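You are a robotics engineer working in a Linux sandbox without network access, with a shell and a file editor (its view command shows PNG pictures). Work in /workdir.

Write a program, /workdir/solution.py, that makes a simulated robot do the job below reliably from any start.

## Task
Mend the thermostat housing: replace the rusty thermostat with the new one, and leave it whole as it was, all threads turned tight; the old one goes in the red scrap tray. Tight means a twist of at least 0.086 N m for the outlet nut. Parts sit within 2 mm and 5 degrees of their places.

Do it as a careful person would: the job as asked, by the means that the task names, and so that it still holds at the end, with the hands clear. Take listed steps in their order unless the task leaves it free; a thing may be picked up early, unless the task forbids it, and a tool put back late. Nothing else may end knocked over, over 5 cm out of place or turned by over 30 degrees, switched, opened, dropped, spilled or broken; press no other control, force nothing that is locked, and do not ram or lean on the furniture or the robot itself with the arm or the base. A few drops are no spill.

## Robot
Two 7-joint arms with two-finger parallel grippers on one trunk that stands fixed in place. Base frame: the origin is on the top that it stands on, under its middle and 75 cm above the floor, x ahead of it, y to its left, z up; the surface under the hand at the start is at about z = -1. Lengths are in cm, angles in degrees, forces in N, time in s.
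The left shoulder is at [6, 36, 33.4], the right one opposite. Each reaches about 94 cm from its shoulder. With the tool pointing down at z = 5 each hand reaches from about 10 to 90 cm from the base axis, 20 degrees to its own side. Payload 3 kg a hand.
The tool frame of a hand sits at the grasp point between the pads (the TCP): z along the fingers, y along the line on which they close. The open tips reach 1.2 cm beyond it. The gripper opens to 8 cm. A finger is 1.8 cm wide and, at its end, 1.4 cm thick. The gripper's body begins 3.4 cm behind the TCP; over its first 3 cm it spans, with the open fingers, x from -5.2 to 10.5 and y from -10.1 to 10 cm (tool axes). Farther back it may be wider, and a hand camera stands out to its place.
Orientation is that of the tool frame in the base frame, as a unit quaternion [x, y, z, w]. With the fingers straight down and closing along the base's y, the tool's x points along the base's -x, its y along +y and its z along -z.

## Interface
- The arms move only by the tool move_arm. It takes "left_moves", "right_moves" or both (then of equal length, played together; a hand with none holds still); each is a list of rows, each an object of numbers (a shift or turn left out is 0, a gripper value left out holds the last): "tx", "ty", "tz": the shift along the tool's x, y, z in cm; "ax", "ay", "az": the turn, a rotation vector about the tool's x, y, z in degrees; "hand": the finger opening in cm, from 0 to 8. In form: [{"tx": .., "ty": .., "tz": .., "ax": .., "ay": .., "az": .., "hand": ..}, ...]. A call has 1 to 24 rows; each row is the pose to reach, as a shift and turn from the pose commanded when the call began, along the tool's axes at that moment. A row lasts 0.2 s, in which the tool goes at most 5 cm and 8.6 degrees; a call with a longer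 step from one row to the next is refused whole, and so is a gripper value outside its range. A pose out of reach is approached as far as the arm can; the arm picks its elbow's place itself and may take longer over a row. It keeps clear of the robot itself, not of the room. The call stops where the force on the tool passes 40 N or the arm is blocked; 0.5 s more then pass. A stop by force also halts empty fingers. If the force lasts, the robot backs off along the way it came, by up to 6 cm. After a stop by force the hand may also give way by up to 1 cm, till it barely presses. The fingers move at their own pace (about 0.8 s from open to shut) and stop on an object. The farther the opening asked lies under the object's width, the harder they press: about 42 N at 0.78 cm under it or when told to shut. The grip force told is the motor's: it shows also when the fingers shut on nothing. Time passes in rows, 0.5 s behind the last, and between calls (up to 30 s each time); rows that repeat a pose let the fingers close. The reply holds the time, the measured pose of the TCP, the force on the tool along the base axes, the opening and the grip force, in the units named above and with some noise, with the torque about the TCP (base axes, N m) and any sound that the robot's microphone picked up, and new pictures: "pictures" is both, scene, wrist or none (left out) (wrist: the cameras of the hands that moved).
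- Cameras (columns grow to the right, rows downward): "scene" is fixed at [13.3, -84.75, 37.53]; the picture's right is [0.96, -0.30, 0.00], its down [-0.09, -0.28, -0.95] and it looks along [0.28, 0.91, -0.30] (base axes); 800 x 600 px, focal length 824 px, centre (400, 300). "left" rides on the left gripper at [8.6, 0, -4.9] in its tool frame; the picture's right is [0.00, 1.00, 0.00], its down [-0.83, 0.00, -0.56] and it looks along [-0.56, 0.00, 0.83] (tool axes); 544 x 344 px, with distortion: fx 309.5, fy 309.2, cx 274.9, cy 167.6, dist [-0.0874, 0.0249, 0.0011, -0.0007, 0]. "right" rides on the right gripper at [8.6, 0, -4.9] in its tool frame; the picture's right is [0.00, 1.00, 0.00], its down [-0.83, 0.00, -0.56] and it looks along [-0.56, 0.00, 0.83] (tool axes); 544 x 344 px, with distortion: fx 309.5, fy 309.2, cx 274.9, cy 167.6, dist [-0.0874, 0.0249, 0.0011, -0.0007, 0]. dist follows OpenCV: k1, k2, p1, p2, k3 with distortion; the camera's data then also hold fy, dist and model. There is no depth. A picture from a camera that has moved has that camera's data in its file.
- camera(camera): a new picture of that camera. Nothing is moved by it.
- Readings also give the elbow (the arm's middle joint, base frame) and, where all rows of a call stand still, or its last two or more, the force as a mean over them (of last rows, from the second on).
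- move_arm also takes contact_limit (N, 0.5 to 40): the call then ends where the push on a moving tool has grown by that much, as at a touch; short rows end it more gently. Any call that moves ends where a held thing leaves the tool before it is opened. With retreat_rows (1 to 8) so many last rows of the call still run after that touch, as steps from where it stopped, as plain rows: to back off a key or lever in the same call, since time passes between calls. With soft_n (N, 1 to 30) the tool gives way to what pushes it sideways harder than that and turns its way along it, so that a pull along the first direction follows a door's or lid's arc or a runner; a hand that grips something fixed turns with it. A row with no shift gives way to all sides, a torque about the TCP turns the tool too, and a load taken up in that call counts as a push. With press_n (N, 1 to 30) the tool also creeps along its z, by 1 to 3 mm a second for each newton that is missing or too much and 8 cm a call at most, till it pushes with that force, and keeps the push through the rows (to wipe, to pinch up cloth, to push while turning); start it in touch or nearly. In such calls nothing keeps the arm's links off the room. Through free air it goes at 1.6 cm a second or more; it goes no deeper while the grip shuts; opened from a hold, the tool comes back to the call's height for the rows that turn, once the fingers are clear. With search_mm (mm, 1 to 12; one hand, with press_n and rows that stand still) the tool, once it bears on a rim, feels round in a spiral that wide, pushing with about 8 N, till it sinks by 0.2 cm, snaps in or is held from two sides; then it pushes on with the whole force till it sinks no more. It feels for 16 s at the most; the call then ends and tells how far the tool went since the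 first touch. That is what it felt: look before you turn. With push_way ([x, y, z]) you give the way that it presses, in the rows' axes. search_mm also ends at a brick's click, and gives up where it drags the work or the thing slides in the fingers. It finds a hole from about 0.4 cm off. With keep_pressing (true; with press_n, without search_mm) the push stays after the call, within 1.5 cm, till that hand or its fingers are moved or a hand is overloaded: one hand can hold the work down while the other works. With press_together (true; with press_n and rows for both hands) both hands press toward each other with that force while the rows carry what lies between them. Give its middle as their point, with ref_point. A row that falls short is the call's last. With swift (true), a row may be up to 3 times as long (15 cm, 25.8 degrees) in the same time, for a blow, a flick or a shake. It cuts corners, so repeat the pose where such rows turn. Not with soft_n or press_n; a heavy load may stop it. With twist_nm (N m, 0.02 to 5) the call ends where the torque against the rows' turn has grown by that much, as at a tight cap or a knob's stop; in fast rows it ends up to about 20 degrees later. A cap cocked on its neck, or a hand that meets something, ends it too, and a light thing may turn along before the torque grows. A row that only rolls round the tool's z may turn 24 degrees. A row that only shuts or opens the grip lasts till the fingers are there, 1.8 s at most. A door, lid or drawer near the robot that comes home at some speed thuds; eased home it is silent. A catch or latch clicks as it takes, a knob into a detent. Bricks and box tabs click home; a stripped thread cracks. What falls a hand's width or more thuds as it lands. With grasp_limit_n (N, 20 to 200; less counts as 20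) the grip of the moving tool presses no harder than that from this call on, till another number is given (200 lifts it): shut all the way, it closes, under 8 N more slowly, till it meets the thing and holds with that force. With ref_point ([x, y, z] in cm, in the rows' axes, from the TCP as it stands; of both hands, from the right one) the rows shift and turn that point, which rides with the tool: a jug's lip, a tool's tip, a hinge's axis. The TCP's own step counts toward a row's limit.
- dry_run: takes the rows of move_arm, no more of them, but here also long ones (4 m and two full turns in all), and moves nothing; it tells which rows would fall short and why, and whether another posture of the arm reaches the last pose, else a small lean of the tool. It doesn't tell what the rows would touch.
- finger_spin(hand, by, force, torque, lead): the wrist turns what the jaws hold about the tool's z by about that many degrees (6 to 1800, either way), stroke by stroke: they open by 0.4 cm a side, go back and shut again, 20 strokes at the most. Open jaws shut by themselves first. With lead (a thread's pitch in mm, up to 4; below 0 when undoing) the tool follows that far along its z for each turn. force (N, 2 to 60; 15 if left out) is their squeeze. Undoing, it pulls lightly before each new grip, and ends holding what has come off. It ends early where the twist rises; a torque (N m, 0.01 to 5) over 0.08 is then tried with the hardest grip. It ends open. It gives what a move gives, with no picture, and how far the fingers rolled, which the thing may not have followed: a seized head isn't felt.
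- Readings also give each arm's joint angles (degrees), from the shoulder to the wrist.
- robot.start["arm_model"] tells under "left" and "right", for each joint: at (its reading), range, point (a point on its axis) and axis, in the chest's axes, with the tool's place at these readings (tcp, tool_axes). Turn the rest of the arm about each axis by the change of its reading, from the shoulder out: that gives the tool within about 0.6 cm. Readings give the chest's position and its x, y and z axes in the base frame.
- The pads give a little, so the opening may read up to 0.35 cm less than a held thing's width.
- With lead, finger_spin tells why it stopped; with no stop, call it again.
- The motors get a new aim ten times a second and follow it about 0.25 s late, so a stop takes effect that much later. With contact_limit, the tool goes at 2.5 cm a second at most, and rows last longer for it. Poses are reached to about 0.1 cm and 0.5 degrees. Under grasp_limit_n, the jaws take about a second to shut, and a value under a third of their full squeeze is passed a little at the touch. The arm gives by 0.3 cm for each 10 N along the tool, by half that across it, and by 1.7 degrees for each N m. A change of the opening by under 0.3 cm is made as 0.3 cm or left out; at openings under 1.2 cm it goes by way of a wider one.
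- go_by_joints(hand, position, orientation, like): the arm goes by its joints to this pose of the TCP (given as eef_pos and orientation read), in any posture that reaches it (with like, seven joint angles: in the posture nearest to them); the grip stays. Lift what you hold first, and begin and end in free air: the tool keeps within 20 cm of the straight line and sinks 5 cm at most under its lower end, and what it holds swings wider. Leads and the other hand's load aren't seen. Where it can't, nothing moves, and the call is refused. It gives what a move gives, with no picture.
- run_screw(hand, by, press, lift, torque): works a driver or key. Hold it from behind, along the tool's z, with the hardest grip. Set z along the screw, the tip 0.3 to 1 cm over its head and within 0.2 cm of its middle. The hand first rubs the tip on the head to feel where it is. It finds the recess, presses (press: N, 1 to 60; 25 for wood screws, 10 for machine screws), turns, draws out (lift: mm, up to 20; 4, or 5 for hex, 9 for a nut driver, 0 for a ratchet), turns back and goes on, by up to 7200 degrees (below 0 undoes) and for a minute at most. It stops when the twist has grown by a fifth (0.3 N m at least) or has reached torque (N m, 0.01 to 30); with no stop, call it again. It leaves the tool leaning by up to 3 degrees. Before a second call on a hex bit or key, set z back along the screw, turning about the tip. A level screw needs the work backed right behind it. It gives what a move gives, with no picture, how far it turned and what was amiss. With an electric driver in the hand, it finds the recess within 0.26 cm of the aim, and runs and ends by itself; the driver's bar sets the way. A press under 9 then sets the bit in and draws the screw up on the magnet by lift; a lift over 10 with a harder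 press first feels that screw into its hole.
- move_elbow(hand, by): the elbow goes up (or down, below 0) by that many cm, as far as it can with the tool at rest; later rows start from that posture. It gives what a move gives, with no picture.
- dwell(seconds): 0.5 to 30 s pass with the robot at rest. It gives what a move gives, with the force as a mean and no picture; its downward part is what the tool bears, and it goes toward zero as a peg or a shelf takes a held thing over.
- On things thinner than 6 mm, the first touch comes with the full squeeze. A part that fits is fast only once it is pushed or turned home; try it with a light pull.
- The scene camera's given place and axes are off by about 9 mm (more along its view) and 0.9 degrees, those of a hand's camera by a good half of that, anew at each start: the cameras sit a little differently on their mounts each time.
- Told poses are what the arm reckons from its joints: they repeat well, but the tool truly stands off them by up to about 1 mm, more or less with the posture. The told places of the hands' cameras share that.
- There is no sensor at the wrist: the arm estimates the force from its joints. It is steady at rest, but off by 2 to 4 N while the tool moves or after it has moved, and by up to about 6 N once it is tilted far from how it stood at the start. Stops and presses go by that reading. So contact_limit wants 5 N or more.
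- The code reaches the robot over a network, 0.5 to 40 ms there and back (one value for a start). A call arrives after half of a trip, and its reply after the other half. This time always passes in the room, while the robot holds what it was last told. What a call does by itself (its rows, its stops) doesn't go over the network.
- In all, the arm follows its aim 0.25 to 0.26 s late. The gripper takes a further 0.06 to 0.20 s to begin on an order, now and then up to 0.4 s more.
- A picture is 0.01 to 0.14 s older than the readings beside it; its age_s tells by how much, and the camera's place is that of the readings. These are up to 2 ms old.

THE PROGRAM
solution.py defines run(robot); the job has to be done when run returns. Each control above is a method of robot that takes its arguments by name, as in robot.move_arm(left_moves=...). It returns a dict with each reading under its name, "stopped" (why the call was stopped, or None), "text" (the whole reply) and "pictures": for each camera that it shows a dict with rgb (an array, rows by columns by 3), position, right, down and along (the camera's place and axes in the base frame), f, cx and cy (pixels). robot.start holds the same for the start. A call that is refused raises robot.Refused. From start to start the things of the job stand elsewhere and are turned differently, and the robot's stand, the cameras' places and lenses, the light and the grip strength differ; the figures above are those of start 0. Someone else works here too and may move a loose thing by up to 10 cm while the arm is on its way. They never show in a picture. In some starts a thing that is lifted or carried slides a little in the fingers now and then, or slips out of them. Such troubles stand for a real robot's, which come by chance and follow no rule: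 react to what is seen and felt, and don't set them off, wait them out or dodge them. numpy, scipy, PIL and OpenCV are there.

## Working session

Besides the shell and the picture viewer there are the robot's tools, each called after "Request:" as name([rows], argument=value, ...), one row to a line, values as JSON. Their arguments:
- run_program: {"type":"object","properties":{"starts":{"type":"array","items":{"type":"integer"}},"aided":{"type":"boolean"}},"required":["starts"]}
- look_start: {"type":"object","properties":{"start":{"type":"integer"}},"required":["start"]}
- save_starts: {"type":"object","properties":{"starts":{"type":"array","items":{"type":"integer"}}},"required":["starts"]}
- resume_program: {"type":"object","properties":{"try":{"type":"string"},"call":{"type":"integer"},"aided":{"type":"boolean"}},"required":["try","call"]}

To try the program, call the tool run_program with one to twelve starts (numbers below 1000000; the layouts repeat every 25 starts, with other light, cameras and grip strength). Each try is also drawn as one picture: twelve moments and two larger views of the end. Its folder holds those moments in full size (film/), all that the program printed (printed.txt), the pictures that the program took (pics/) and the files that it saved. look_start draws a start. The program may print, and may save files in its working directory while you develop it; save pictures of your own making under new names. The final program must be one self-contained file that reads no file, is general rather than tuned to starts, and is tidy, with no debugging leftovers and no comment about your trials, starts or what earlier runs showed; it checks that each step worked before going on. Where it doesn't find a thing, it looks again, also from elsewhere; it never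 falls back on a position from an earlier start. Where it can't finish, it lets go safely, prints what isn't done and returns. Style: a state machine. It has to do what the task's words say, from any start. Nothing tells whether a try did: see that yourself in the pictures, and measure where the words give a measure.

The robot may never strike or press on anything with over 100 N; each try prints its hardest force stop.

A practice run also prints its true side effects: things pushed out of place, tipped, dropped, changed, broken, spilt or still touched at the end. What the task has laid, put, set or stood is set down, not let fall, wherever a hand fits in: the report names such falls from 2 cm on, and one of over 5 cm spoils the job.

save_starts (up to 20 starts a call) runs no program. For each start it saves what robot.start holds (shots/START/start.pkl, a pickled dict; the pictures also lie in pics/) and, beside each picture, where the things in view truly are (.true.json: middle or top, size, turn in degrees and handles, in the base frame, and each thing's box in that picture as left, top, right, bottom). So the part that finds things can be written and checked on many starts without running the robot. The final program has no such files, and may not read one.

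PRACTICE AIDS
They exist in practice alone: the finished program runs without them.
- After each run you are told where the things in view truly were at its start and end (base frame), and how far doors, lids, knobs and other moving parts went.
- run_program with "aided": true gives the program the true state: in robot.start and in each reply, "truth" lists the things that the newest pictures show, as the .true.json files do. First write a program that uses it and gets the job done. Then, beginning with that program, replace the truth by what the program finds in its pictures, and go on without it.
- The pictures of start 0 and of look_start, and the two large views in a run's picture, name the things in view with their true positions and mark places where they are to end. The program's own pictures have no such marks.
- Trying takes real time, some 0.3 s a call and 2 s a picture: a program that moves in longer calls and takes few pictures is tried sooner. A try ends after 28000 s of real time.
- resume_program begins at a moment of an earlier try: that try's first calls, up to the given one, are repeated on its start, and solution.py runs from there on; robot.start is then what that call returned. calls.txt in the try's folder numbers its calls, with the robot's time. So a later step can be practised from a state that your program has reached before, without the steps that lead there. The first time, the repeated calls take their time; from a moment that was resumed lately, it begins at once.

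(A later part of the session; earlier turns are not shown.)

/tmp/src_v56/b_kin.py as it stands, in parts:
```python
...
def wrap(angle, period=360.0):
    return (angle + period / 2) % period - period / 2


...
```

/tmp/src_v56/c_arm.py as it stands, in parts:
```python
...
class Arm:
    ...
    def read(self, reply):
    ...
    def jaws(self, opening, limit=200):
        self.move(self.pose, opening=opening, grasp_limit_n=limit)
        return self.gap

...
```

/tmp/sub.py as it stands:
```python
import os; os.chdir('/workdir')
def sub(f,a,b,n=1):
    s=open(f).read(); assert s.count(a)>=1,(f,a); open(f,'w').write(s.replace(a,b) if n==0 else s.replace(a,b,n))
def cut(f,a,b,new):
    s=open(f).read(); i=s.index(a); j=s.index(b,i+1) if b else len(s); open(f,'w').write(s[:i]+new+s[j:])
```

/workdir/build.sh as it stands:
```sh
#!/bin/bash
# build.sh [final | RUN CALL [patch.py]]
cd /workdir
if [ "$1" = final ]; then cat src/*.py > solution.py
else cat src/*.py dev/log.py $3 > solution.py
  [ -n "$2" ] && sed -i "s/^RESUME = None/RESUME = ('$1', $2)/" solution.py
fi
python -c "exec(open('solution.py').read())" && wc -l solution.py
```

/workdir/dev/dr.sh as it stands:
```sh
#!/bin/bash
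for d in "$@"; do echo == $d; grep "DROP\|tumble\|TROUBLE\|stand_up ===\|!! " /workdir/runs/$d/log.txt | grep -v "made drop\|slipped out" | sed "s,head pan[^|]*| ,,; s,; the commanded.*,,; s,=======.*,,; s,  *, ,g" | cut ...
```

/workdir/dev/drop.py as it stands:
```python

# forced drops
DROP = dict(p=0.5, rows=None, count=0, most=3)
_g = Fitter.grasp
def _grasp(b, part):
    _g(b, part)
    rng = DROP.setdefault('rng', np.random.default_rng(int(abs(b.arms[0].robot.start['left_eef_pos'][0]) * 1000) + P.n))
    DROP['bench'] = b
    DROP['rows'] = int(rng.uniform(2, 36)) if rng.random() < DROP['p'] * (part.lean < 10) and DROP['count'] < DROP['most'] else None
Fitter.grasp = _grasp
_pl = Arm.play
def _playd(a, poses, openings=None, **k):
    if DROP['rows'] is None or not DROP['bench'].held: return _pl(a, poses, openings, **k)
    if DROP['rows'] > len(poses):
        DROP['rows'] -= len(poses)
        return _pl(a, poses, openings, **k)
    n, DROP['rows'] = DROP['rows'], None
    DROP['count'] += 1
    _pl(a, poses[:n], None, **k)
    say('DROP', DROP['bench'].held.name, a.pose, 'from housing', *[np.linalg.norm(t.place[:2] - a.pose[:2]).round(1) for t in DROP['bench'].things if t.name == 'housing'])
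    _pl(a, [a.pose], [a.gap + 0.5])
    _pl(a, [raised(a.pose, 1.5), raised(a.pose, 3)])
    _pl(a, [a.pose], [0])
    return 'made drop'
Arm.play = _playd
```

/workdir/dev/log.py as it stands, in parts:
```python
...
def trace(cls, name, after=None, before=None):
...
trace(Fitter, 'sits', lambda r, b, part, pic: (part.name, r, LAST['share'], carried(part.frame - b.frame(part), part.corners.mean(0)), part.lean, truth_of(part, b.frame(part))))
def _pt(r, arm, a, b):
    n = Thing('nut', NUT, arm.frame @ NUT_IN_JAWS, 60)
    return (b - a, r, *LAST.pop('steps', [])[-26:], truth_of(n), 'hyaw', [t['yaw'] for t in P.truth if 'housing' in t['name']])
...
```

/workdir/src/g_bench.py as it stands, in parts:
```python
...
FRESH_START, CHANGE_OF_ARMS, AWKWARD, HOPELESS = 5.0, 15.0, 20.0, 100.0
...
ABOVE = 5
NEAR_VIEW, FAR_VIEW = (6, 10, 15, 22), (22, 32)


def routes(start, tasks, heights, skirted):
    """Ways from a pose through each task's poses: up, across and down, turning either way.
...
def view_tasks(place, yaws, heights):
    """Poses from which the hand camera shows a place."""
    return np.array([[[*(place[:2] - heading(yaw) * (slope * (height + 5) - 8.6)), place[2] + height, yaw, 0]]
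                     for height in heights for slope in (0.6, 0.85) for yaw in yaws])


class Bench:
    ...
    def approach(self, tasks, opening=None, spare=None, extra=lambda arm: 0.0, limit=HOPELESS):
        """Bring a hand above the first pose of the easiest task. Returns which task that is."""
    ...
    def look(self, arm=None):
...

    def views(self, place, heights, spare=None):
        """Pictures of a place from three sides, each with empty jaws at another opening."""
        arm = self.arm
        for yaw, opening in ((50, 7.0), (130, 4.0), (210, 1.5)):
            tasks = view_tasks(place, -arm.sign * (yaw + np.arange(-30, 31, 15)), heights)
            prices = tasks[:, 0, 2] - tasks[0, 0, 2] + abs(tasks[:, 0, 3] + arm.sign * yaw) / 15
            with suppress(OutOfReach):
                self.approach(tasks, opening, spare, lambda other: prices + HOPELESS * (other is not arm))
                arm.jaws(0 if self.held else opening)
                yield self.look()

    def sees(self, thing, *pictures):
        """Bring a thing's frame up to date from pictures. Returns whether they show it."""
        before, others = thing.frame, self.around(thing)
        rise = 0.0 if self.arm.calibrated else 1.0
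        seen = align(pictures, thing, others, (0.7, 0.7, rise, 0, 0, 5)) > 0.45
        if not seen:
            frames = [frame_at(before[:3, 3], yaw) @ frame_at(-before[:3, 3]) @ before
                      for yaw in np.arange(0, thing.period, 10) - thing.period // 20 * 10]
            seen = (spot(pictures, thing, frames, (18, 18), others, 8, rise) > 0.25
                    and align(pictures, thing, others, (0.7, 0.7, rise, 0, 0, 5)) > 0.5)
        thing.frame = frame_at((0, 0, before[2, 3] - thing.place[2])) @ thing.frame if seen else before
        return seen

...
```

```bash
cd /tmp/sim; for s in 128 139; do echo == $s; n=$(grep -n -m1 "nowhere" same1_$s.txt | cut -d: -f1); m=$(head -$n same1_$s.txt | grep -n LANDS | tail -1 | cut -d: -f1); sed -n "$((m-5)),$((m+22))p" same1_$s.txt | cut -c1-130; done; grep -B6 "fell short" same1_125.txt | cut -c1-130
```

```text
== 128
STAND_UP
  take_up left
  go left [ 25. -34.   1.  60.  45.] c=23 top=38 l22 l12 r11 l3 l12
  grasp nut
  go left [ 33. -43.   1.  60.  45.] c=14 top=3 l31 l14 l28
LANDS nut [ 32.89 -42.8   -0.03] 98 gaps []
STAND_UP: the nut was put down askew
RECOVER
SEARCH
  take_up left
  go left [ 29. -20.  31. -80.   0.] c=1 top=38 l17 l1 r3 l5 l1
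  go left [  42.  -32.   21. -130.    0.] c=2 top=31 l0
  oor views l101 l103 r2
  oor views l101 l102 r228
  go left [  42.  -32.   23. -130.    0.] c=0 top=23 l0 l1 r3
  oor views l101 l103 r3
  go left [ 24.  -8.  11. -50.   0.] c=2 top=23 l1
  go left [  26.   -8.   11. -130.    0.] c=1 top=11 l1
  go left [  26.  -10.   11. -210.    0.] c=1 top=11 l1
  go left [ 28. -21.  21. -80.   0.] c=4 top=21 l2 l1 r6
  go left [  39.  -24.   21. -130.    0.] c=3 top=21 l2
  go left [  38.  -35.   21. -180.    0.] c=2 top=21 l2
  oor views l102 l102 r228
  go left [  39.  -36.   16. -130.    0.] c=8 top=21 l2 l1 r3
  oor views l101 l103 r3
  take_up left
  go left [ 24.  -8.  11. -50.   0.] c=1 top=38 l9 l0 r1 l9 l0
  go left [  26.   -8.   11. -130.    0.] c=1 top=11 l1
== 139
  go left [  11.  -17.    7. -240.    0.] c=10 top=24 l4 l2 r19
STAND_UP
  go left [  10.  -16.    1. -142.  -22.] c=31 top=24 l12 l10 r32
  grasp nut
  go left [ 7.  7.  1.  0. 45.] c=33 top=11 l28 l15 l24
LANDS nut [ 5.96  6.98 -0.48] 0 gaps []
STAND_UP: the nut was put down askew
RECOVER
SEARCH
  take_up left
  go left [-13.  20.  32. -35.   0.] c=13 top=38 l30 l13 r125 l5 l13
  take_up left
  go left [  27.   15.   32. -160.    0.] c=1 top=38 l23 l1 r2 l13 l1
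  go left [  18.   -0.   22. -210.    0.] c=1 top=32 l0
  oor views l125 l123 r124
  oor views l123 l124 r2
  go left [  12.    1.   16. -225.    0.] c=1 top=22 l0 l2 r1
  go left [ 22.  -3.  16. -50.   0.] c=2 top=16 l2 l0 r1
  go left [  28.   -3.   16. -130.    0.] c=1 top=16 l1
  go left [  26.   -7.   16. -210.    0.] c=1 top=16 l1
  go left [  5.   3.  22. -20.   0.] c=20 top=24 l11 l10 r7
  take_up left
  go left [  25.    5.   22. -160.    0.] c=1 top=38 l19 l1 r2 l18 l1
  go left [  24.   -7.   22. -210.    0.] c=1 top=22 l0
  oor views l125 l123 r124
  oor views l125 l124 r2
  go left [  12.    1.   16. -225.    0.] c=1 top=22 l0 l2 r1
  go left [ 22.  -3.  16. -50.   0.] c=2 top=16 l2 l0 r1
  grasp nut
  go right [ 25.  -1.   1. 120.   0.] c=24 top=24 r24 r29
REMOVE_OUTLET
  go right [ 20.  13.  10. 116.   0.] c=1 top=13 l1 r1 r1
  grasp outlet
  go right [52. 31.  4. 60.  0.] c=13 top=14 r13 r18
REMOVE_OUTLET: the right arm stopped: fell short
--
  go right [ 29.  -5.   4. 120.  42.] c=6 top=8 r3 r19
  go right [29. -5.  4.  0.  0.] c=6 top=24 l12 r1 r0 r2 l1
  grasp new thermostat
  go right [20. 13.  6. -4.  0.] c=11 top=13 r11 r23
FIT_OUTLET
  go right [52. 31.  4. -0.  0.] c=7 top=10 l15 r2 l2 r1 r3 r3 l2
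FIT_OUTLET: the right arm stopped: fell short
```

```bash
cd /workdir && export OMP_NUM_THREADS=1 OPENBLAS_NUM_THREADS=1 && cat > /tmp/e2.py <<'EOF'
exec(open('/tmp/sub.py').read())
cut('src/g_bench.py', '''    def views(self''', '''    def sees(self''', '''    def views(self, place, heights, spare=None):
        """Pictures of a place from up to three sides, each with empty jaws at another opening."""
        arm, openings, taken = self.arm, (7.0, 4.0, 1.5), []
        for side in -arm.sign * VIEW_SIDES:
            yaws = [yaw for yaw in side + np.arange(-30, 31, 15) if all(abs(wrap(yaw - other)) > 30 for other in taken)]
            if yaws and len(taken) < len(openings):
                tasks, opening = view_tasks(place, yaws, heights), openings[len(taken)]
                prices = tasks[:, 0, 2] - tasks[0, 0, 2] + abs(tasks[:, 0, 3] - side) / 15
                with suppress(OutOfReach):
                    self.approach(tasks, opening, spare, lambda other: prices + HOPELESS * (other is not arm))
                    arm.jaws(0 if self.held else opening)
                    taken.append(arm.pose[3])
                    yield self.look()

''')
sub('src/g_bench.py', "NEAR_VIEW, FAR_VIEW = (6, 10, 15, 22), (22, 32)\n", """NEAR_VIEW, FAR_VIEW = (6, 10, 15, 22), (22, 32)
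# The yaws from which the right hand looks at a place, in the order in which they are tried.
VIEW_SIDES = np.array([50, 130, 210, 290, 170, 90, 350])
""")
EOF
python /tmp/e2.py && awk 'length>120' src/*.py; (LYING=1 python dev/sim.py same 1 128 & LYING=1 python dev/sim.py same 1 139; wait)
```

```text
139 L20 OK g16 d1 worst 33 hard 2 cpu 35 
128 L9 OK g17 d1 worst 36 hard 1 cpu 45 [1x STAND_UP: no hand gets there] 
```

```bash
cd /workdir && python - <<'EOF'
exec(open('/tmp/sub.py').read())
sub('dev/log.py', "def _pt(r, arm, a, b):", "trace(Fitter, 'finds_seated', lambda r, b, part, *a: (part.name, r))\ndef _pt(r, arm, a, b):")
EOF
rm -rf /tmp/src_v56; cp -r src /tmp/src_v56; ./build.sh "" "" dev/drop.py
```

```text
2101 solution.py
```

Request:
run_program(starts=[800,801,803,806,808,809,811,814,816,819,821,822], aided=true)

```text
start 800: the simulator could not run this start; take another

start 801: the simulator could not run this start; take another

start 803: the simulator could not run this start; take another

start 806: the simulator could not run this start; take another

start 808: the simulator could not run this start; take another

start 809: the program ran to its end; ended at 986 s after 637 calls; force stops 7, the hardest at 53 N; side effects: none; picture: runs/056_start809/film.png
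truly, at the start (base frame, cm): thermostat housing middle [21.9, -11.5, 3.8], turned -99.0 degrees; new thermostat middle [9.5, -22.5, 1.7], turned -90.0 degrees; water outlet middle [23.8, -11.3, 7.8], turned -99.0 degrees; outlet nut middle [27.6, -11.9, 7.4], turned -99.0 degrees; outlet nut middle [20.8, -6.5, 7.4], turned -99.0 degrees; outlet nut middle [19.5, -15.1, 7.4], turned -99.0 degrees; leaflet middle [48.5, -13.6, 12.9], turned -91.0 degrees; red scrap tray middle [24.7, 16.0, 1.1], turned -99.0 degrees
truly, at the end (base frame, cm): thermostat housing middle [22.1, -11.5, 3.8], turned -97.0 degrees; new thermostat middle [9.5, -22.5, 1.7], turned -90.0 degrees; water outlet middle [45.7, 25.9, 2.6], turned 92.0 degrees; outlet nut middle [34.1, 5.0, 0.2], turned -150.0 degrees; outlet nut middle [33.1, -2.0, 0.2], turned 90.0 degrees; outlet nut middle [27.2, -24.1, 0.2], turned 30.0 degrees; rusty thermostat middle [24.8, 13.8, 2.1], turned 51.0 degrees; scrap top [24.8, 16.0, 0.0], turned -99.0 degrees; leaflet middle [48.5, -13.6, 12.9], turned -91.0 degrees; red scrap tray middle [24.8, 16.0, 1.1], turned -99.0 degrees
Not done: scrapping the rusty thermostat, seating the new thermostat, refitting the outlet, tightening the nuts

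start 811: the simulator could not run this start; take another

start 814: the simulator could not run this start; take another

start 816: the simulator could not run this start; take another

start 819: the simulator could not run this start; take another

start 821: the program ran to its end; ended at 1295 s after 850 calls; force stops 0; side effects: none; picture: runs/056_start821/film.png
truly, at the start (base frame, cm): thermostat housing middle [21.6, -8.4, 4.1], turned -112.0 degrees; new thermostat middle [3.1, -16.3, 2.0], turned 147.0 degrees; water outlet middle [23.5, -8.7, 8.2], turned -112.0 degrees; outlet nut middle [27.0, -10.0, 7.7], turned -112.0 degrees; outlet nut middle [21.6, -3.3, 7.7], turned -112.0 degrees; outlet nut middle [18.4, -11.3, 7.7], turned -112.0 degrees; rusty thermostat middle [22.4, -8.2, 4.2], turned -112.0 degrees; scrap top [19.8, 18.9, 0.4], turned -90.0 degrees; leaflet middle [43.8, 4.1, 13.2], turned -86.0 degrees
truly, at the end (base frame, cm): thermostat housing middle [20.1, -10.1, 4.1], turned -111.0 degrees; new thermostat middle [3.1, -16.3, 2.0], turned 147.0 degrees; water outlet middle [46.1, -32.9, 3.0], turned -82.0 degrees; outlet nut middle [35.5, -21.1, 0.5], turned 76.0 degrees; outlet nut middle [30.9, -24.1, 0.5], turned 90.0 degrees; outlet nut middle [26.0, -22.0, 0.5], turned -91.0 degrees; rusty thermostat middle [20.2, 17.0, 2.4], turned -160.0 degrees; scrap top [19.8, 18.9, 0.4], turned -90.0 degrees; leaflet middle [43.8, 4.1, 13.2], turned -86.0 degrees; red scrap tray middle [19.8, 18.9, 1.5], turned -90.0 degrees
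Not done: seating the new thermostat, refitting the outlet, tightening the nuts, putting the housing back

start 822: the simulator could not run this start; take another
```

```bash
cd /workdir; ls -d runs/056*; df -h /workdir /tmp | cat; free -m; dev/dr.sh 056_start809 056_start821 | cut -c1-170
```

```text
runs/056_start800
runs/056_start801
runs/056_start803
runs/056_start806
runs/056_start808
runs/056_start809
runs/056_start811
runs/056_start814
runs/056_start816
runs/056_start819
runs/056_start821
runs/056_start822
Filesystem      Size  Used Avail Use% Mounted on
/dev/vda        252G  7.8G   74G  10% /
/dev/vda        252G  7.8G   74G  10% /
               total        used        free      shared  buff/cache   available
Mem:            3984         400        3314          13         539        3583
Swap:              0           0           0
== 056_start809
 234 527 DROP outlet [ 30.78 -11.13 13.64 -116.04 0.02] from housing 8.0
 271 565 tumble outlet 0.87 at [ 34.05 -10. 1.39] [32.37 -9.69 3.45] lean 114.23 way 9.02 err [-0.45 2.07 -0.15] -52.5 tilt 114
 271 565 stand_up 
 271 565 TROUBLE in approach no hand gets there l5 l4 r5
 299 620 TROUBLE in stand_up the outlet was put down askew
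 334 656 tumble outlet 0.93 at [39.47 29.01 1.39] [39.9 30.46 3.47] lean 114.12 way -122.04 err [ 1.8 -1.12 -0.13] -51.8 tilt 114
 334 656 stand_up 
 361 705 TROUBLE in stand_up the outlet was put down askew
 413 759 DROP rusty thermostat [ 24.38 14.12 11.57 -59.17 14.85] from housing 25.3
 420 765 TROUBLE in approach no hand gets there l126 l126 r9
 437 788 TROUBLE in approach no hand gets there l227 l227 r2
 478 836 !! move_arm stops so far: 1, the hardest at 45 N | stopped in row 1 (left hand): the force on the tool passed its limit at 45 N (the readings are from after the 
 478 836 TROUBLE in grasp the left arm stopped: stopped in row 1 (left hand): the force on the tool passed its limit at 45 N (the readings are from after the stop)
 498 852 !! move_arm stops so far: 2, the hardest at 51 N | stopped in row 1 (left hand): the force on the tool passed its limit at 51 N (the readings are from after the 
 498 852 TROUBLE in grasp the left arm stopped: stopped in row 1 (left hand): the force on the tool passed its limit at 51 N (the readings are from after the stop)
 528 877 !! move_arm stops so far: 3, the hardest at 51 N | stopped in row 8 (left hand): the force on the tool passed its limit at 42 N (the readings are from after the 
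 528 877 DROP rusty thermostat [ 24.24 14.19 4.33 -59.36 27.31] from housing 25.4
 533 886 !! move_arm stops so far: 4, the hardest at 51 N | stopped in row 3 (left hand): the force on the tool passed its limit at 40 N (the readings are from after the 
 533 886 TROUBLE in scrap_old the rusty thermostat does not come down
 537 889 TROUBLE in approach no hand gets there l128 l126 r8
 553 905 TROUBLE in approach no hand gets there l228 l227 r2
 592 946 !! move_arm stops so far: 5, the hardest at 51 N | stopped in row 1 (left hand): the force on the tool passed its limit at 44 N (the readings are from after the 
 592 946 TROUBLE in grasp the left arm stopped: stopped in row 1 (left hand): the force on the tool passed its limit at 44 N (the readings are from after the stop)
 612 962 !! move_arm stops so far: 6, the hardest at 53 N | stopped in row 1 (left hand): the force on the tool passed its limit at 53 N (the readings are from after the 
 612 962 TROUBLE in grasp the left arm stopped: stopped in row 1 (left hand): the force on the tool passed its limit at 53 N (the readings are from after the stop)
 632 978 !! move_arm stops so far: 7, the hardest at 53 N | stopped in row 1 (left hand): the force on the tool passed its limit at 52 N (the readings are from after the 
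 632 978 TROUBLE in grasp the left arm stopped: stopped in row 1 (left hand): the force on the tool passed its limit at 52 N (the readings are from after the stop)
== 056_start821
 86 189 DROP nut [ 33.98 -24.97 13.72 -240. -0.21] from housing 20.3
 87 190 !! move_arm heard: thud
 126 239 tumble nut 0.86 at [ 34.32 -27.13 0.74] [ 33.95 -27.07 1.19] lean 179.76 way -66.07 err [-0.25 0.23 0.04] -29.6 tilt 171
 126 239 stand_up 
 149 271 TROUBLE in stand_up the nut was put down askew
 185 309 tumble nut 0.93 at [ 33.07 -30.93 0.74] [ 32.93 -30.5 0.86] lean 99.56 way -66.25 err [0.05 0. 0.07] -5.3 tilt 100
 185 309 stand_up 
 210 342 TROUBLE in stand_up the nut was put down askew
 245 378 tumble nut 0.88 at [ 33.62 -30.93 0.74] [ 33.16 -30.82 0.84] lean 99.33 way -2.03 err [ 0.01 -0.04 0.05] -4.9 tilt 100
 245 378 stand_up 
 273 421 TROUBLE in stand_up the nut was put down askew
 311 469 tumble nut 0.97 at [ 35.9 -21.21 -0.09] [ 35.62 -21.18 0.03] lean 0.36 way -16.79 err [ 0.02 -0.08 0.08] -29.5 tilt 0
 369 625 DROP nut [ 31.04 -24. 10.35 0. 0.09] from housing 17.9
 370 626 !! move_arm heard: thud
 407 668 tumble nut 0.98 at [ 31.01 -23.97 -0.36] [ 30.87 -24.1 -0.03] lean 0.18 way -108.04 err [-0.03 0. 0.02] -29.9 tilt 0
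 484 840 DROP outlet [ 29.72 -19.09 14.07 -229.92 -0.14] from housing 13.1
 538 902 tumble outlet 0.82 at [ 29.87 -17.86 0.4 ] [ 29.39 -18.28 0.5 ] lean 7.84 way 46.37 err [-1.44 1.52 0.08] 0.8 tilt 8
 538 902 stand_up 
 618 1007 TROUBLE in approach no hand gets there l1 r1 r106 r120 l111
 618 1007 TROUBLE in approach no hand gets there l2 r1 l1 r1 l2 r1 r106 r120 l111
 618 1007 TROUBLE in approach no hand gets there l1 r1 r106 r120 l111
 656 1063 TROUBLE in approach no hand gets there l1 r1 l118 l111 r120
 656 1063 TROUBLE in approach no hand gets there l2 r2 l1 r1 l2 r2 l118 l111 r120
 656 1063 TROUBLE in approach no hand gets there l1 r1 l118 l111 r120
 682 1093 TROUBLE in approach no hand gets there l1 r1 l102 l111 r120
 682 1093 TROUBLE in approach no hand gets there l2 r1 l1 r1 l2 r1 l102 l111 r120
 682 1093 TROUBLE in approach no hand gets there l1 r1 l102 l111 r120
 708 1124 TROUBLE in approach no hand gets there l1 r2 l119 l111 r120
 708 1124 TROUBLE in approach no hand gets there l1 r1 l1 r2 l1 r1 l119 l111 r120
 708 1124 TROUBLE in approach no hand gets there l1 r2 l119 l111 r120
 734 1155 TROUBLE in approach no hand gets there l1 r2 l117 l111 r120
 734 1155 TROUBLE in approach no hand gets there l1 r1 l1 r2 l1 r1 l117 l111 r120
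 734 1155 TROUBLE in approach no hand gets there l1 r2 l117 l111 r120
 760 1186 TROUBLE in approach no hand gets there l1 r2 l118 l111 r120
 760 1186 TROUBLE in approach no hand gets there l1 r1 l1 r2 l1 r1 l118 l111 r120
 760 1186 TROUBLE in approach no hand gets there l1 r2 l118 l111 r120
 788 1218 TROUBLE in approach no hand gets there l1 r2 l116 l111 r120
 788 1218 TROUBLE in approach no hand gets there l1 r1 l1 r2 l1 r1 l116 l111 r120
 788 1218 TROUBLE in approach no hand gets there l1 r2 l116 l111 r120
 819 1252 TROUBLE in approach no hand gets there l1 r2 l117 l111 r120
 819 1252 TROUBLE in approach no hand gets there l1 r1 l1 r2 l1 r1 l117 l111 r120
 819 1252 TROUBLE in approach no hand gets there l1 r2 l117 l111 r120
 845 1282 TROUBLE in approach no hand gets there l1 r2 l116 l111 r120
 845 1282 TROUBLE in approach no hand gets there l1 r1 l1 r2 l1 r1 l116 l111 r120
 845 1282 TROUBLE in approach no hand gets there l1 r2 l116 l111 r120
```

```bash
cd /workdir && for d in runs/056*; do echo $d $(ls $d | wc -l) $(stat -c %y $d | cut -c12-19) $(tail -1 $d/log.txt 2>/dev/null | cut -c1-150); done; ls -la runs/056_start800 | head -20; dmesg 2>/dev/null | tail -5
```

```text
runs/056_start800 35 20:18:26 781 1205 TROUBLE in approach no hand gets there l2 r12 l2 r229 l36 l36 r45
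runs/056_start801 16 20:18:18 362 1076 approach left [ 31.41 -16.32 9.98 -50. 0. ] cost l2 q [ 62. 26. 2. 121. -2. 33. 15.]
runs/056_start803 22 20:17:47 675 1082 sees housing True 0.82 [22.74 10.9 -0.07] 47.34 err [-0.07 0.04 0.03] 0.3 tilt 0
runs/056_start806 40 20:16:15 898 1407 sees housing True 0.87 [27. 13.13 -0.5 ] 45.73 err [0.07 0.08 0. ] -0.3 tilt 0
runs/056_start808 38 20:17:26 644 1102 END
runs/056_start809 41 20:13:05 637 986 END
runs/056_start811 37 20:14:40 864 1314 sees housing True 0.9 [ 23.92 -14.95 -0.16] 49.81 err [-0.06 -0.01 0.04] -0.2 tilt 0
runs/056_start814 26 20:14:22 419 1018 sees housing True 0.79 [25.99 0.17 -0.67] -33.87 err [0.02 0.07 0.03] 0.1 tilt 0
runs/056_start816 38 20:14:47 848 1301 go [-0.04 -0.04 0.54] F [ 0.1 5.1 13.6] 1.23
runs/056_start819 29 20:18:13 835 1244 sees housing True 0.88 [28.96 12.03 -0.08] 23.09 err [-0.05 0.09 0.12] 0.1 tilt 0
runs/056_start821 51 20:16:26 850 1295 END
runs/056_start822 26 20:13:36 766 1213 go [ 0.02 -0.03 0.49] F [-1.7 5.8 12.5] 1.25
total 11272
drwxr-xr-x   4 agent agent    4096 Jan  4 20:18 .
drwxr-xr-x 181 agent agent    4096 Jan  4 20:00 ..
drwxr-xr-x   2 agent agent   36864 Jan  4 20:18 .link
-rw-r--r--   1 agent agent 2798471 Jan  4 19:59 ck0.pkl
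-rw-r--r--   1 agent agent  288463 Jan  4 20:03 ck118.pkl
-rw-r--r--   1 agent agent  252579 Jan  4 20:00 ck14.pkl
-rw-r--r--   1 agent agent  283064 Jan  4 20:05 ck173.pkl
-rw-r--r--   1 agent agent  283066 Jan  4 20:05 ck175.pkl
-rw-r--r--   1 agent agent  282888 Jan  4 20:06 ck177.pkl
-rw-r--r--   1 agent agent  283092 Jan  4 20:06 ck208.pkl
-rw-r--r--   1 agent agent  282930 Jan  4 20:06 ck210.pkl
-rw-r--r--   1 agent agent  283262 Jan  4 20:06 ck231.pkl
-rw-r--r--   1 agent agent  283264 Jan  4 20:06 ck233.pkl
-rw-r--r--   1 agent agent  283089 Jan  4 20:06 ck235.pkl
-rw-r--r--   1 agent agent  283278 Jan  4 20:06 ck265.pkl
-rw-r--r--   1 agent agent  283099 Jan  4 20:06 ck267.pkl
-rw-r--r--   1 agent agent  283263 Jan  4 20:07 ck296.pkl
-rw-r--r--   1 agent agent  283265 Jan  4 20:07 ck298.pkl
-rw-r--r--   1 agent agent  283095 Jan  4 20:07 ck300.pkl
```

```bash
cd /workdir && dev/dr.sh 056_start800 056_start801 056_start803 056_start806 056_start808 056_start811 056_start814 056_start816 056_start819 056_start822 | grep -v "stand_up $" | cut -c1-135; tail -4 runs/056_start808/log.txt | cut -c1-200
```

```text
== 056_start800
 170 372 DROP nut [ 17.5 -0.95 13.03 -100.97 0. ] from housing 10.9
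 171 373 !! move_arm heard: thud
 208 411 tumble nut 0.8 at [18.69 1.11 0.1 ] [18.46 1.46 0.05] lean 179.49 way 0.56 err [-0.14 0.06 -0.5 ] -11.4 tilt 0
 208 411 TROUBLE in approach no hand gets there l108 l103 r104
 228 433 DROP housing [ 25.97 -11.01 11.24 -153.26 -0.05] from housing
 265 471 TROUBLE in approach no hand gets there l107 l103 r104
 293 519 DROP nut [ 34.02 -29.04 5.29 -240. 0.32] from housing 19.9
 330 557 tumble nut 0.98 at [ 34.15 -28.91 -0.73] [ 34.15 -29.02 -0.62] lean 0.56 way -97.07 err [-0.05 -0.02 -0.07] -29.7 tilt 0
 330 557 TROUBLE in approach no hand gets there l101 l103 r104
 391 633 tumble nut 0.93 at [18.8 1.25 0.1 ] [18.51 1.5 -0.66] lean 0.01 way 20.44 err [-0.09 0.1 -0.11] 27.7 tilt 0
 755 1173 TROUBLE in approach no hand gets there l2 r3 l2 r8 l102 l123 r123
 755 1173 TROUBLE in approach no hand gets there l2 r1 l2 r8 l2 r1 l102 l123 r123
 755 1173 TROUBLE in approach no hand gets there l2 r8 l102 l123 r123
 781 1205 TROUBLE in approach no hand gets there l2 r12 l2 r229 l36 l36 r45
== 056_start801
 337 1050 DROP new thermostat [ 31.1 -15.9 12.86 20.8 -0.05] from housing 11.6
 338 1051 !! move_arm heard: thud
== 056_start803
 170 372 DROP nut [ 18.25 11.92 10.41 173.64 0. ] from housing 4.9
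 316 623 TROUBLE in approach no hand gets there l3 r3 r1 r1 l2
== 056_start806
 21 39 TROUBLE in approach no hand gets there l123 l21 r17 l0 l123 r17
 31 48 TROUBLE in approach no hand gets there l122 l124 r127
 115 231 DROP nut [ 35.83 21.14 16.91 -111.89 -0. ] from housing 12.0
 116 232 !! move_arm heard: thud
 156 276 tumble nut 0.96 at [35.99 16.14 3.85] [34.56 17.69 0.35] lean 100.59 way 122.12 err [ 0.07 0.05 -0.06] 18.6 tilt 100
 183 322 TROUBLE in stand_up the nut was put down askew
 190 330 TROUBLE in approach no hand gets there l131 l123 r103
 222 371 tumble nut 0.88 at [37.79 25.34 0.53] [38.15 25.04 0.32] lean 96.68 way 149.56 err [-0.02 0.02 -0.04] -9.3 tilt 96
 247 406 TROUBLE in stand_up the nut was put down askew
 254 412 TROUBLE in approach no hand gets there l182 l182 r103
 254 412 TROUBLE in approach no hand gets there l128 l129 r102
 262 424 TROUBLE in approach no hand gets there l183 l182 r102
 262 424 TROUBLE in approach no hand gets there l164 l163 r103
 284 451 tumble nut 0.99 at [40.79 29.51 -1.13] [40.81 29.57 -0.5 ] lean 0.48 way -146.05 err [ 0.01 -0.04 -0.05] 29.4 tilt 0
 366 635 DROP nut [ 26.17 20.27 13.24 205.48 -0.12] from housing 7.1
 408 685 tumble nut 0.82 at [40.51 23.52 0.25] [40.1 23.66 0.67] lean 179.55 way 117.65 err [-0.7 -5.93 0.02] 23.3 tilt 0
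 431 716 TROUBLE in stand_up the nut was put down askew
 447 736 TROUBLE in approach no hand gets there r101 r103 l154
 447 736 TROUBLE in approach no hand gets there r102 r103 l2
 447 736 TROUBLE in approach no hand gets there r101 r102 l155
 476 774 tumble nut 0.93 at [38.34 34.07 0.25] [38.05 33.45 0.32] lean 96.05 way 65.72 err [ 0.08 -0.06 -0.04] 11.9 tilt 96
 504 808 TROUBLE in stand_up the nut was put down askew
 517 823 TROUBLE in approach no hand gets there r102 r102 l164
 542 857 tumble nut 0.95 at [40.34 24.62 0.25] [40.11 24.19 0.32] lean 96.62 way 59.34 err [ 0.09 -0.04 -0.04] 12.7 tilt 96
 568 891 TROUBLE in stand_up the nut was put down askew
 578 904 TROUBLE in approach no hand gets there r169 r169 l129
 578 904 TROUBLE in approach no hand gets there r102 r102 l182
 583 908 TROUBLE in approach no hand gets there r103 r103 l182
 605 940 tumble nut 0.98 at [43.79 19.34 -0.86] [43.7 19.18 -0.54] lean 1.28 way 150.18 err [ 0.09 -0.01 -0.09] -29.2 tilt 0
 679 1109 DROP outlet [27.01 12.98 11.79 65.73 0. ] from housing 0.0
== 056_start808
 111 213 DROP nut [ 28.01 -22.98 12.64 -120. -0.02] from housing 19.2
 112 214 !! move_arm heard: thud
 149 253 tumble nut 0.97 at [ 29.91 -21. -0.53] [ 29.92 -20.98 -0.18] lean 0.47 way 175.98 err [ 0.02 0.02 -0.03] -29.5 tilt 0
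 287 589 DROP outlet [ 29.59 19.44 14.11 -50.52 14.7 ] from housing 23.8
 314 622 TROUBLE in approach no hand gets there l128 l127 r2
 331 643 tumble outlet 0.84 at [27.86 18.28 0.96] [28.15 17.51 1.76] lean 19.08 way 2.62 err [ 0.01 0.03 -0.01] -0.1 tilt 19
 414 758 TROUBLE in approach no hand gets there l1 r1 r8 r7 l11
 469 835 DROP new thermostat [ 24.85 -3.92 7.27 -24.79 0.09] from housing 0.0
 494 864 TROUBLE in approach no hand gets there l2 r2 l1 r1 l23 l20 r21 l2 l20 r21
 539 912 !! move_arm stops so far: 1, the hardest at 49 N | stopped in row 12 (left hand): the force on the tool passed its limit at 49
 539 912 TROUBLE in approach the left arm stopped: stopped in row 12 (left hand): the force on the tool passed its limit at 49 N (the r
 544 917 !! move_arm stops so far: 2, the hardest at 49 N | stopped in row 8 (left hand): the force on the tool passed its limit at 46 
 544 917 TROUBLE in approach the left arm stopped: stopped in row 8 (left hand): the force on the tool passed its limit at 46 N (the re
 551 928 TROUBLE in recover something stands where the outlet was to go
 623 1033 TROUBLE in approach no hand gets there l5 r228 l183 r229 l16 l2 r8
 623 1033 TROUBLE in approach no hand gets there l2 r2 l183 r229 l2 r2 l16 l2 r8
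 623 1033 TROUBLE in approach no hand gets there l183 r229 l16 l2 r8
 625 1041 TROUBLE in approach no hand gets there l5 r228 l5 r229 l103 l108 r170
 625 1041 TROUBLE in approach no hand gets there l5 r2 l5 r229 l5 r2 l103 l108 r170
 625 1041 TROUBLE in approach no hand gets there l5 r229 l103 l108 r170
 627 1048 TROUBLE in approach no hand gets there l5 r228 l161 r229 l11 l3 r10
 627 1048 TROUBLE in approach no hand gets there l9 r2 l161 r229 l9 r2 l11 l3 r10
 627 1048 TROUBLE in approach no hand gets there l161 r229 l11 l3 r10
 629 1056 TROUBLE in approach no hand gets there l5 r228 l183 r229 l13 l2 r8
 629 1056 TROUBLE in approach no hand gets there l3 r2 l183 r229 l3 r2 l13 l2 r8
 629 1056 TROUBLE in approach no hand gets there l183 r229 l13 l2 r8
 631 1062 TROUBLE in approach no hand gets there l5 r228 l183 r229 l13 l2 r8
 631 1062 TROUBLE in approach no hand gets there l6 r2 l183 r229 l6 r2 l13 l2 r8
 631 1062 TROUBLE in approach no hand gets there l183 r229 l13 l2 r8
 633 1069 TROUBLE in approach no hand gets there l5 r228 l183 r229 l13 l2 r8
 633 1069 TROUBLE in approach no hand gets there l9 r2 l183 r229 l9 r2 l13 l2 r8
 633 1069 TROUBLE in approach no hand gets there l183 r229 l13 l2 r8
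 635 1076 TROUBLE in approach no hand gets there l5 r228 l183 r229 l13 l2 r8
 635 1076 TROUBLE in approach no hand gets there l9 r2 l183 r229 l9 r2 l13 l2 r8
 635 1076 TROUBLE in approach no hand gets there l183 r229 l13 l2 r8
 637 1082 TROUBLE in approach no hand gets there l5 r228 l183 r229 l13 l2 r8
 637 1082 TROUBLE in approach no hand gets there l9 r2 l183 r229 l9 r2 l13 l2 r8
 637 1082 TROUBLE in approach no hand gets there l183 r229 l13 l2 r8
 639 1089 TROUBLE in approach no hand gets there l5 r228 l183 r229 l13 l2 r8
 639 1089 TROUBLE in approach no hand gets there l9 r2 l183 r229 l9 r2 l13 l2 r8
 639 1089 TROUBLE in approach no hand gets there l183 r229 l13 l2 r8
== 056_start811
 112 209 DROP nut [ 27.3 -11.32 11.94 -123.81 0. ] from housing 4.8
 286 569 DROP nut [29.92 1. 7.69 0. 0. ] from housing 17.0
 324 608 tumble nut 0.87 at [31.35 0.22 0.59] [30.83 0.51 0.66] lean 99.8 way -22.72 err [-0.07 0. -0.03] 10.1 tilt 100
 349 646 TROUBLE in stand_up the nut was put down askew
 383 685 tumble nut 0.9 at [19.24 6.79 0.59] [19.72 6.77 0.67] lean 96.38 way 177.54 err [-0.03 -0.01 0.01] 9.9 tilt 96
 408 722 TROUBLE in stand_up the nut was put down askew
 441 757 tumble nut 0.93 at [22.51 3.24 0.59] [22.79 3.82 0.65] lean 98.46 way -118.44 err [-0.07 -0.06 -0.03] 7.2 tilt 100
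 468 794 TROUBLE in stand_up the nut was put down askew
 506 846 tumble nut 0.99 at [19.62 7.07 -0.24] [19.54 6.96 -0.19] lean 0.56 way -51.83 err [-0.06 -0.04 -0.04] -29.2 tilt 0
 547 912 TROUBLE in approach no hand gets there r124 r122 l2
 581 945 DROP rusty thermostat [ 22.58 2.92 13.73 184.23 -14.52] from housing 17.8
 618 983 tumble rusty thermostat 0.95 at [25.47 5.38 1.86] [23.8 4.09 1.22] lean 65.9 way 42.34 err [ 0.01 -0.03 -0.03] 0.1 tilt 65
== 056_start814
 52 70 DROP housing [ 26. -0.02 12.26 -94.72 -0.25] from housing
 143 381 DROP nut [ 27.03 -15.71 12.99 -186.58 -0.02] from housing 15.7
 144 382 !! move_arm heard: thud
 180 419 tumble nut 0.97 at [ 26.99 -15.59 -0.75] [ 26.93 -15.71 -0.75] lean 0.53 way -135.43 err [-0.08 -0.01 -0.1 ] 27.1 tilt 0
 234 691 DROP nut [ 19.96 -14.93 6.69 -60. -0.08] from housing 16.2
 271 725 tumble nut 0.88 at [ 18.34 -13.78 0.08] [ 18.92 -14.1 0.2 ] lean 98.67 way 139.96 err [0. 0.05 0.01] -4.2 tilt 100
 297 764 TROUBLE in stand_up the nut was put down askew
 330 803 tumble nut 0.96 at [ 29.34 -24.49 0.08] [ 29.19 -23.89 0.16] lean 97.04 way -63.39 err [ 0.03 0.02 -0.01] -8.3 tilt 96
 353 832 TROUBLE in stand_up the nut was put down askew
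 390 875 tumble nut 0.96 at [ 36.07 -29.38 -0.47] [ 35.93 -29.5 -0.66] lean 0.54 way 59.04 err [ 0.03 0. -0.01] 29.4 tilt 0
== 056_start816
 111 225 DROP nut [ 29.99 -25.98 2.27 -240. -0.14] from housing 15.6
 149 269 tumble nut 0.94 at [ 29.78 -27.65 -0.11] [ 29.86 -27.23 -0.02] lean 100.33 way -97.63 err [-0.01 -0.06 -0.02] -6.5 tilt 100
 174 306 TROUBLE in stand_up the nut was put down askew
 211 357 tumble nut 0.9 at [40.51 10.51 -1.21] [40.6 10.78 -0.8 ] lean 0.68 way -43.84 err [ 0.01 -0.12 0.05] -27.3 tilt 0
 268 510 DROP nut [36.12 6. 7.05 0. 0.23] from housing 22.1
 307 549 tumble nut 0.98 at [36.08 6.1 -0.66] [35.97 5.92 -0.85] lean 0.53 way -154.27 err [ 0.07 -0.08 -0. ] 28.8 tilt 0
 362 702 DROP nut [34.03 -2. 8.91 0. -0.15] from housing 14.8
 401 746 tumble nut 0.96 at [34.13 -1.92 -1.49] [34.04 -2.01 -0.91] lean 0.42 way -66.32 err [-0.06 -0.11 -0.06] -16.9 tilt 0
 452 801 TROUBLE in approach no hand gets there l1 r3 l25 l24 r23
 561 928 !! move_arm heard: thud | stopped in row 18 (left hand): the held thing left the tool
 561 928 TROUBLE in approach the left arm stopped: stopped in row 18 (left hand): the held thing left the tool
 597 972 tumble nut 0.97 at [35.54 -6.81 -0.11] [35.03 -6.72 -0.01] lean 94.63 way -26.97 err [-0.08 -0.06 -0.05] -14.3 tilt 93
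 622 1014 TROUBLE in stand_up the nut was put down askew
 654 1048 tumble nut 0.95 at [40.68 17.79 -0.11] [41.21 17.93 -0.06] lean 94.83 way -179.46 err [-0.04 -0.07 -0.11] -15.4 tilt 93
 678 1073 TROUBLE in stand_up the nut was put down askew
 710 1106 tumble nut 0.99 at [39.34 17.07 -0.94] [39.33 17.01 -0.86] lean 0.36 way -85.36 err [ 0.03 -0.1 -0.01] 29.6 tilt 0
== 056_start819
 55 71 DROP housing [23. 11. 13.64 61.51 -0.45] from housing
 206 401 DROP nut [14.78 5.53 13.63 83.3 0.02] from housing 9.8
 207 402 !! move_arm heard: thud
 244 441 tumble nut 1.0 at [15.37 7.55 0.39] [15.25 7.83 -0.09] lean 0.21 way 67.29 err [0.05 0.13 0.06] 19.9 tilt 0
 345 643 DROP rusty thermostat [26. 0. 24. 76.23 5.62] from housing 11.5
 346 644 !! move_arm heard: thud
 392 698 tumble rusty thermostat 0.0 at [22.82 11.09 5.12] [22.82 11.02 2.35] lean 10.56 way 88.62 err [-3.97 10. 2.49] 0.0 tilt 0
 425 740 tumble rusty thermostat 0.02 at [48.7 10.82 5.38] [49.18 11.12 3.43] lean 26.22 way 175.3 err [21.46 9.79 3.4 ] -0.0 tilt 0
 444 766 tumble rusty thermostat 0.0 at [22.82 11.09 5.12] [22.83 10.96 2.39] lean 8.52 way 89.19 err [-3.97 9.87 2.55] 0.2 tilt 0
 444 766 TROUBLE in approach no hand gets there r103 r138 l18
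 450 777 TROUBLE in approach no hand gets there r101 r102 l2
 450 777 TROUBLE in approach no hand gets there r102 r103 l228
 450 777 TROUBLE in approach no hand gets there r101 r102 l2
 455 781 TROUBLE in approach no hand gets there r102 r102 l228
 455 781 tumble rusty thermostat 0.0 at [11.73 35.96 7.36] [11.73 35.96 4.62] lean 0.0 way 0.0 err [-15.07 34.56 4.8 ] 0.0 tilt 0
 455 781 TROUBLE in approach no hand gets there r101 r101 l228
 455 781 TROUBLE in approach no hand gets there r101 r102 l10
 455 781 TROUBLE in approach no hand gets there r101 r102 l14
 455 781 TROUBLE in approach no hand gets there r102 r104 l228
 455 781 TROUBLE in approach no hand gets there r101 r102 l11
 455 781 TROUBLE in approach no hand gets there r101 r101 l37
 455 781 TROUBLE in approach no hand gets there r101 r102 l228
 488 818 tumble rusty thermostat 0.0 at [22.82 11.09 5.12] [22.85 11.23 2.37] lean 7.51 way 97.16 err [-3.98 10.1 2.53] -0.4 tilt 0
 787 1192 TROUBLE in approach no hand gets there l7 r2 l229 r3 r102 r130 l123
 787 1192 TROUBLE in approach no hand gets there l1 r1 l229 r3 l1 r1 r102 r130 l123
 787 1192 TROUBLE in approach no hand gets there l229 r3 r102 r130 l123
== 056_start822
 112 222 DROP nut [ 29.15 -22.69 12.96 -207.47 -0.02] from housing 11.9
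 113 223 !! move_arm heard: thud
 152 263 tumble nut 0.9 at [ 30.04 -27.01 0.05] [ 29.86 -27.41 0.2 ] lean 95.92 way 69.17 err [-0.04 0. 0.04] -13.9 tilt 93
 177 299 TROUBLE in stand_up the nut was put down askew
 193 322 TROUBLE in approach no hand gets there l101 l103 r2
 193 322 TROUBLE in approach no hand gets there l102 l102 r1
 193 322 TROUBLE in approach no hand gets there l101 l102 r124
 217 347 tumble nut 0.97 at [ 50.51 -31.66 -0.78] [ 50.46 -31.65 -0.69] lean 1.01 way 150.32 err [-0.05 -0.04 -0.04] 29.7 tilt 0
 369 710 DROP outlet [ 10. -17. 4.56 -119.88 0.06] from housing 15.0
 374 719 !! move_arm stops so far: 1, the hardest at 40 N | stopped in row 4 (left hand): the force on the tool passed its limit at 40 
 374 719 TROUBLE in remove_outlet the outlet does not come down
 443 791 TROUBLE in approach no hand gets there l1 r2 l11 l6 r3
 456 826 TROUBLE in approach no hand gets there r227 r228 l104
 570 964 TROUBLE in approach no hand gets there l2 r4 l2 r229 l101 l102 r103
 570 964 TROUBLE in approach no hand gets there l14 r3 l2 r229 l14 r3 l101 l102 r103
 570 964 TROUBLE in approach no hand gets there l2 r229 l101 l102 r103
 639   1089  recover ========= cpu 106
 639   1089  give_up ========= cpu 106
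Not done: tightening the nuts, putting the housing back
 644   1102  END
```

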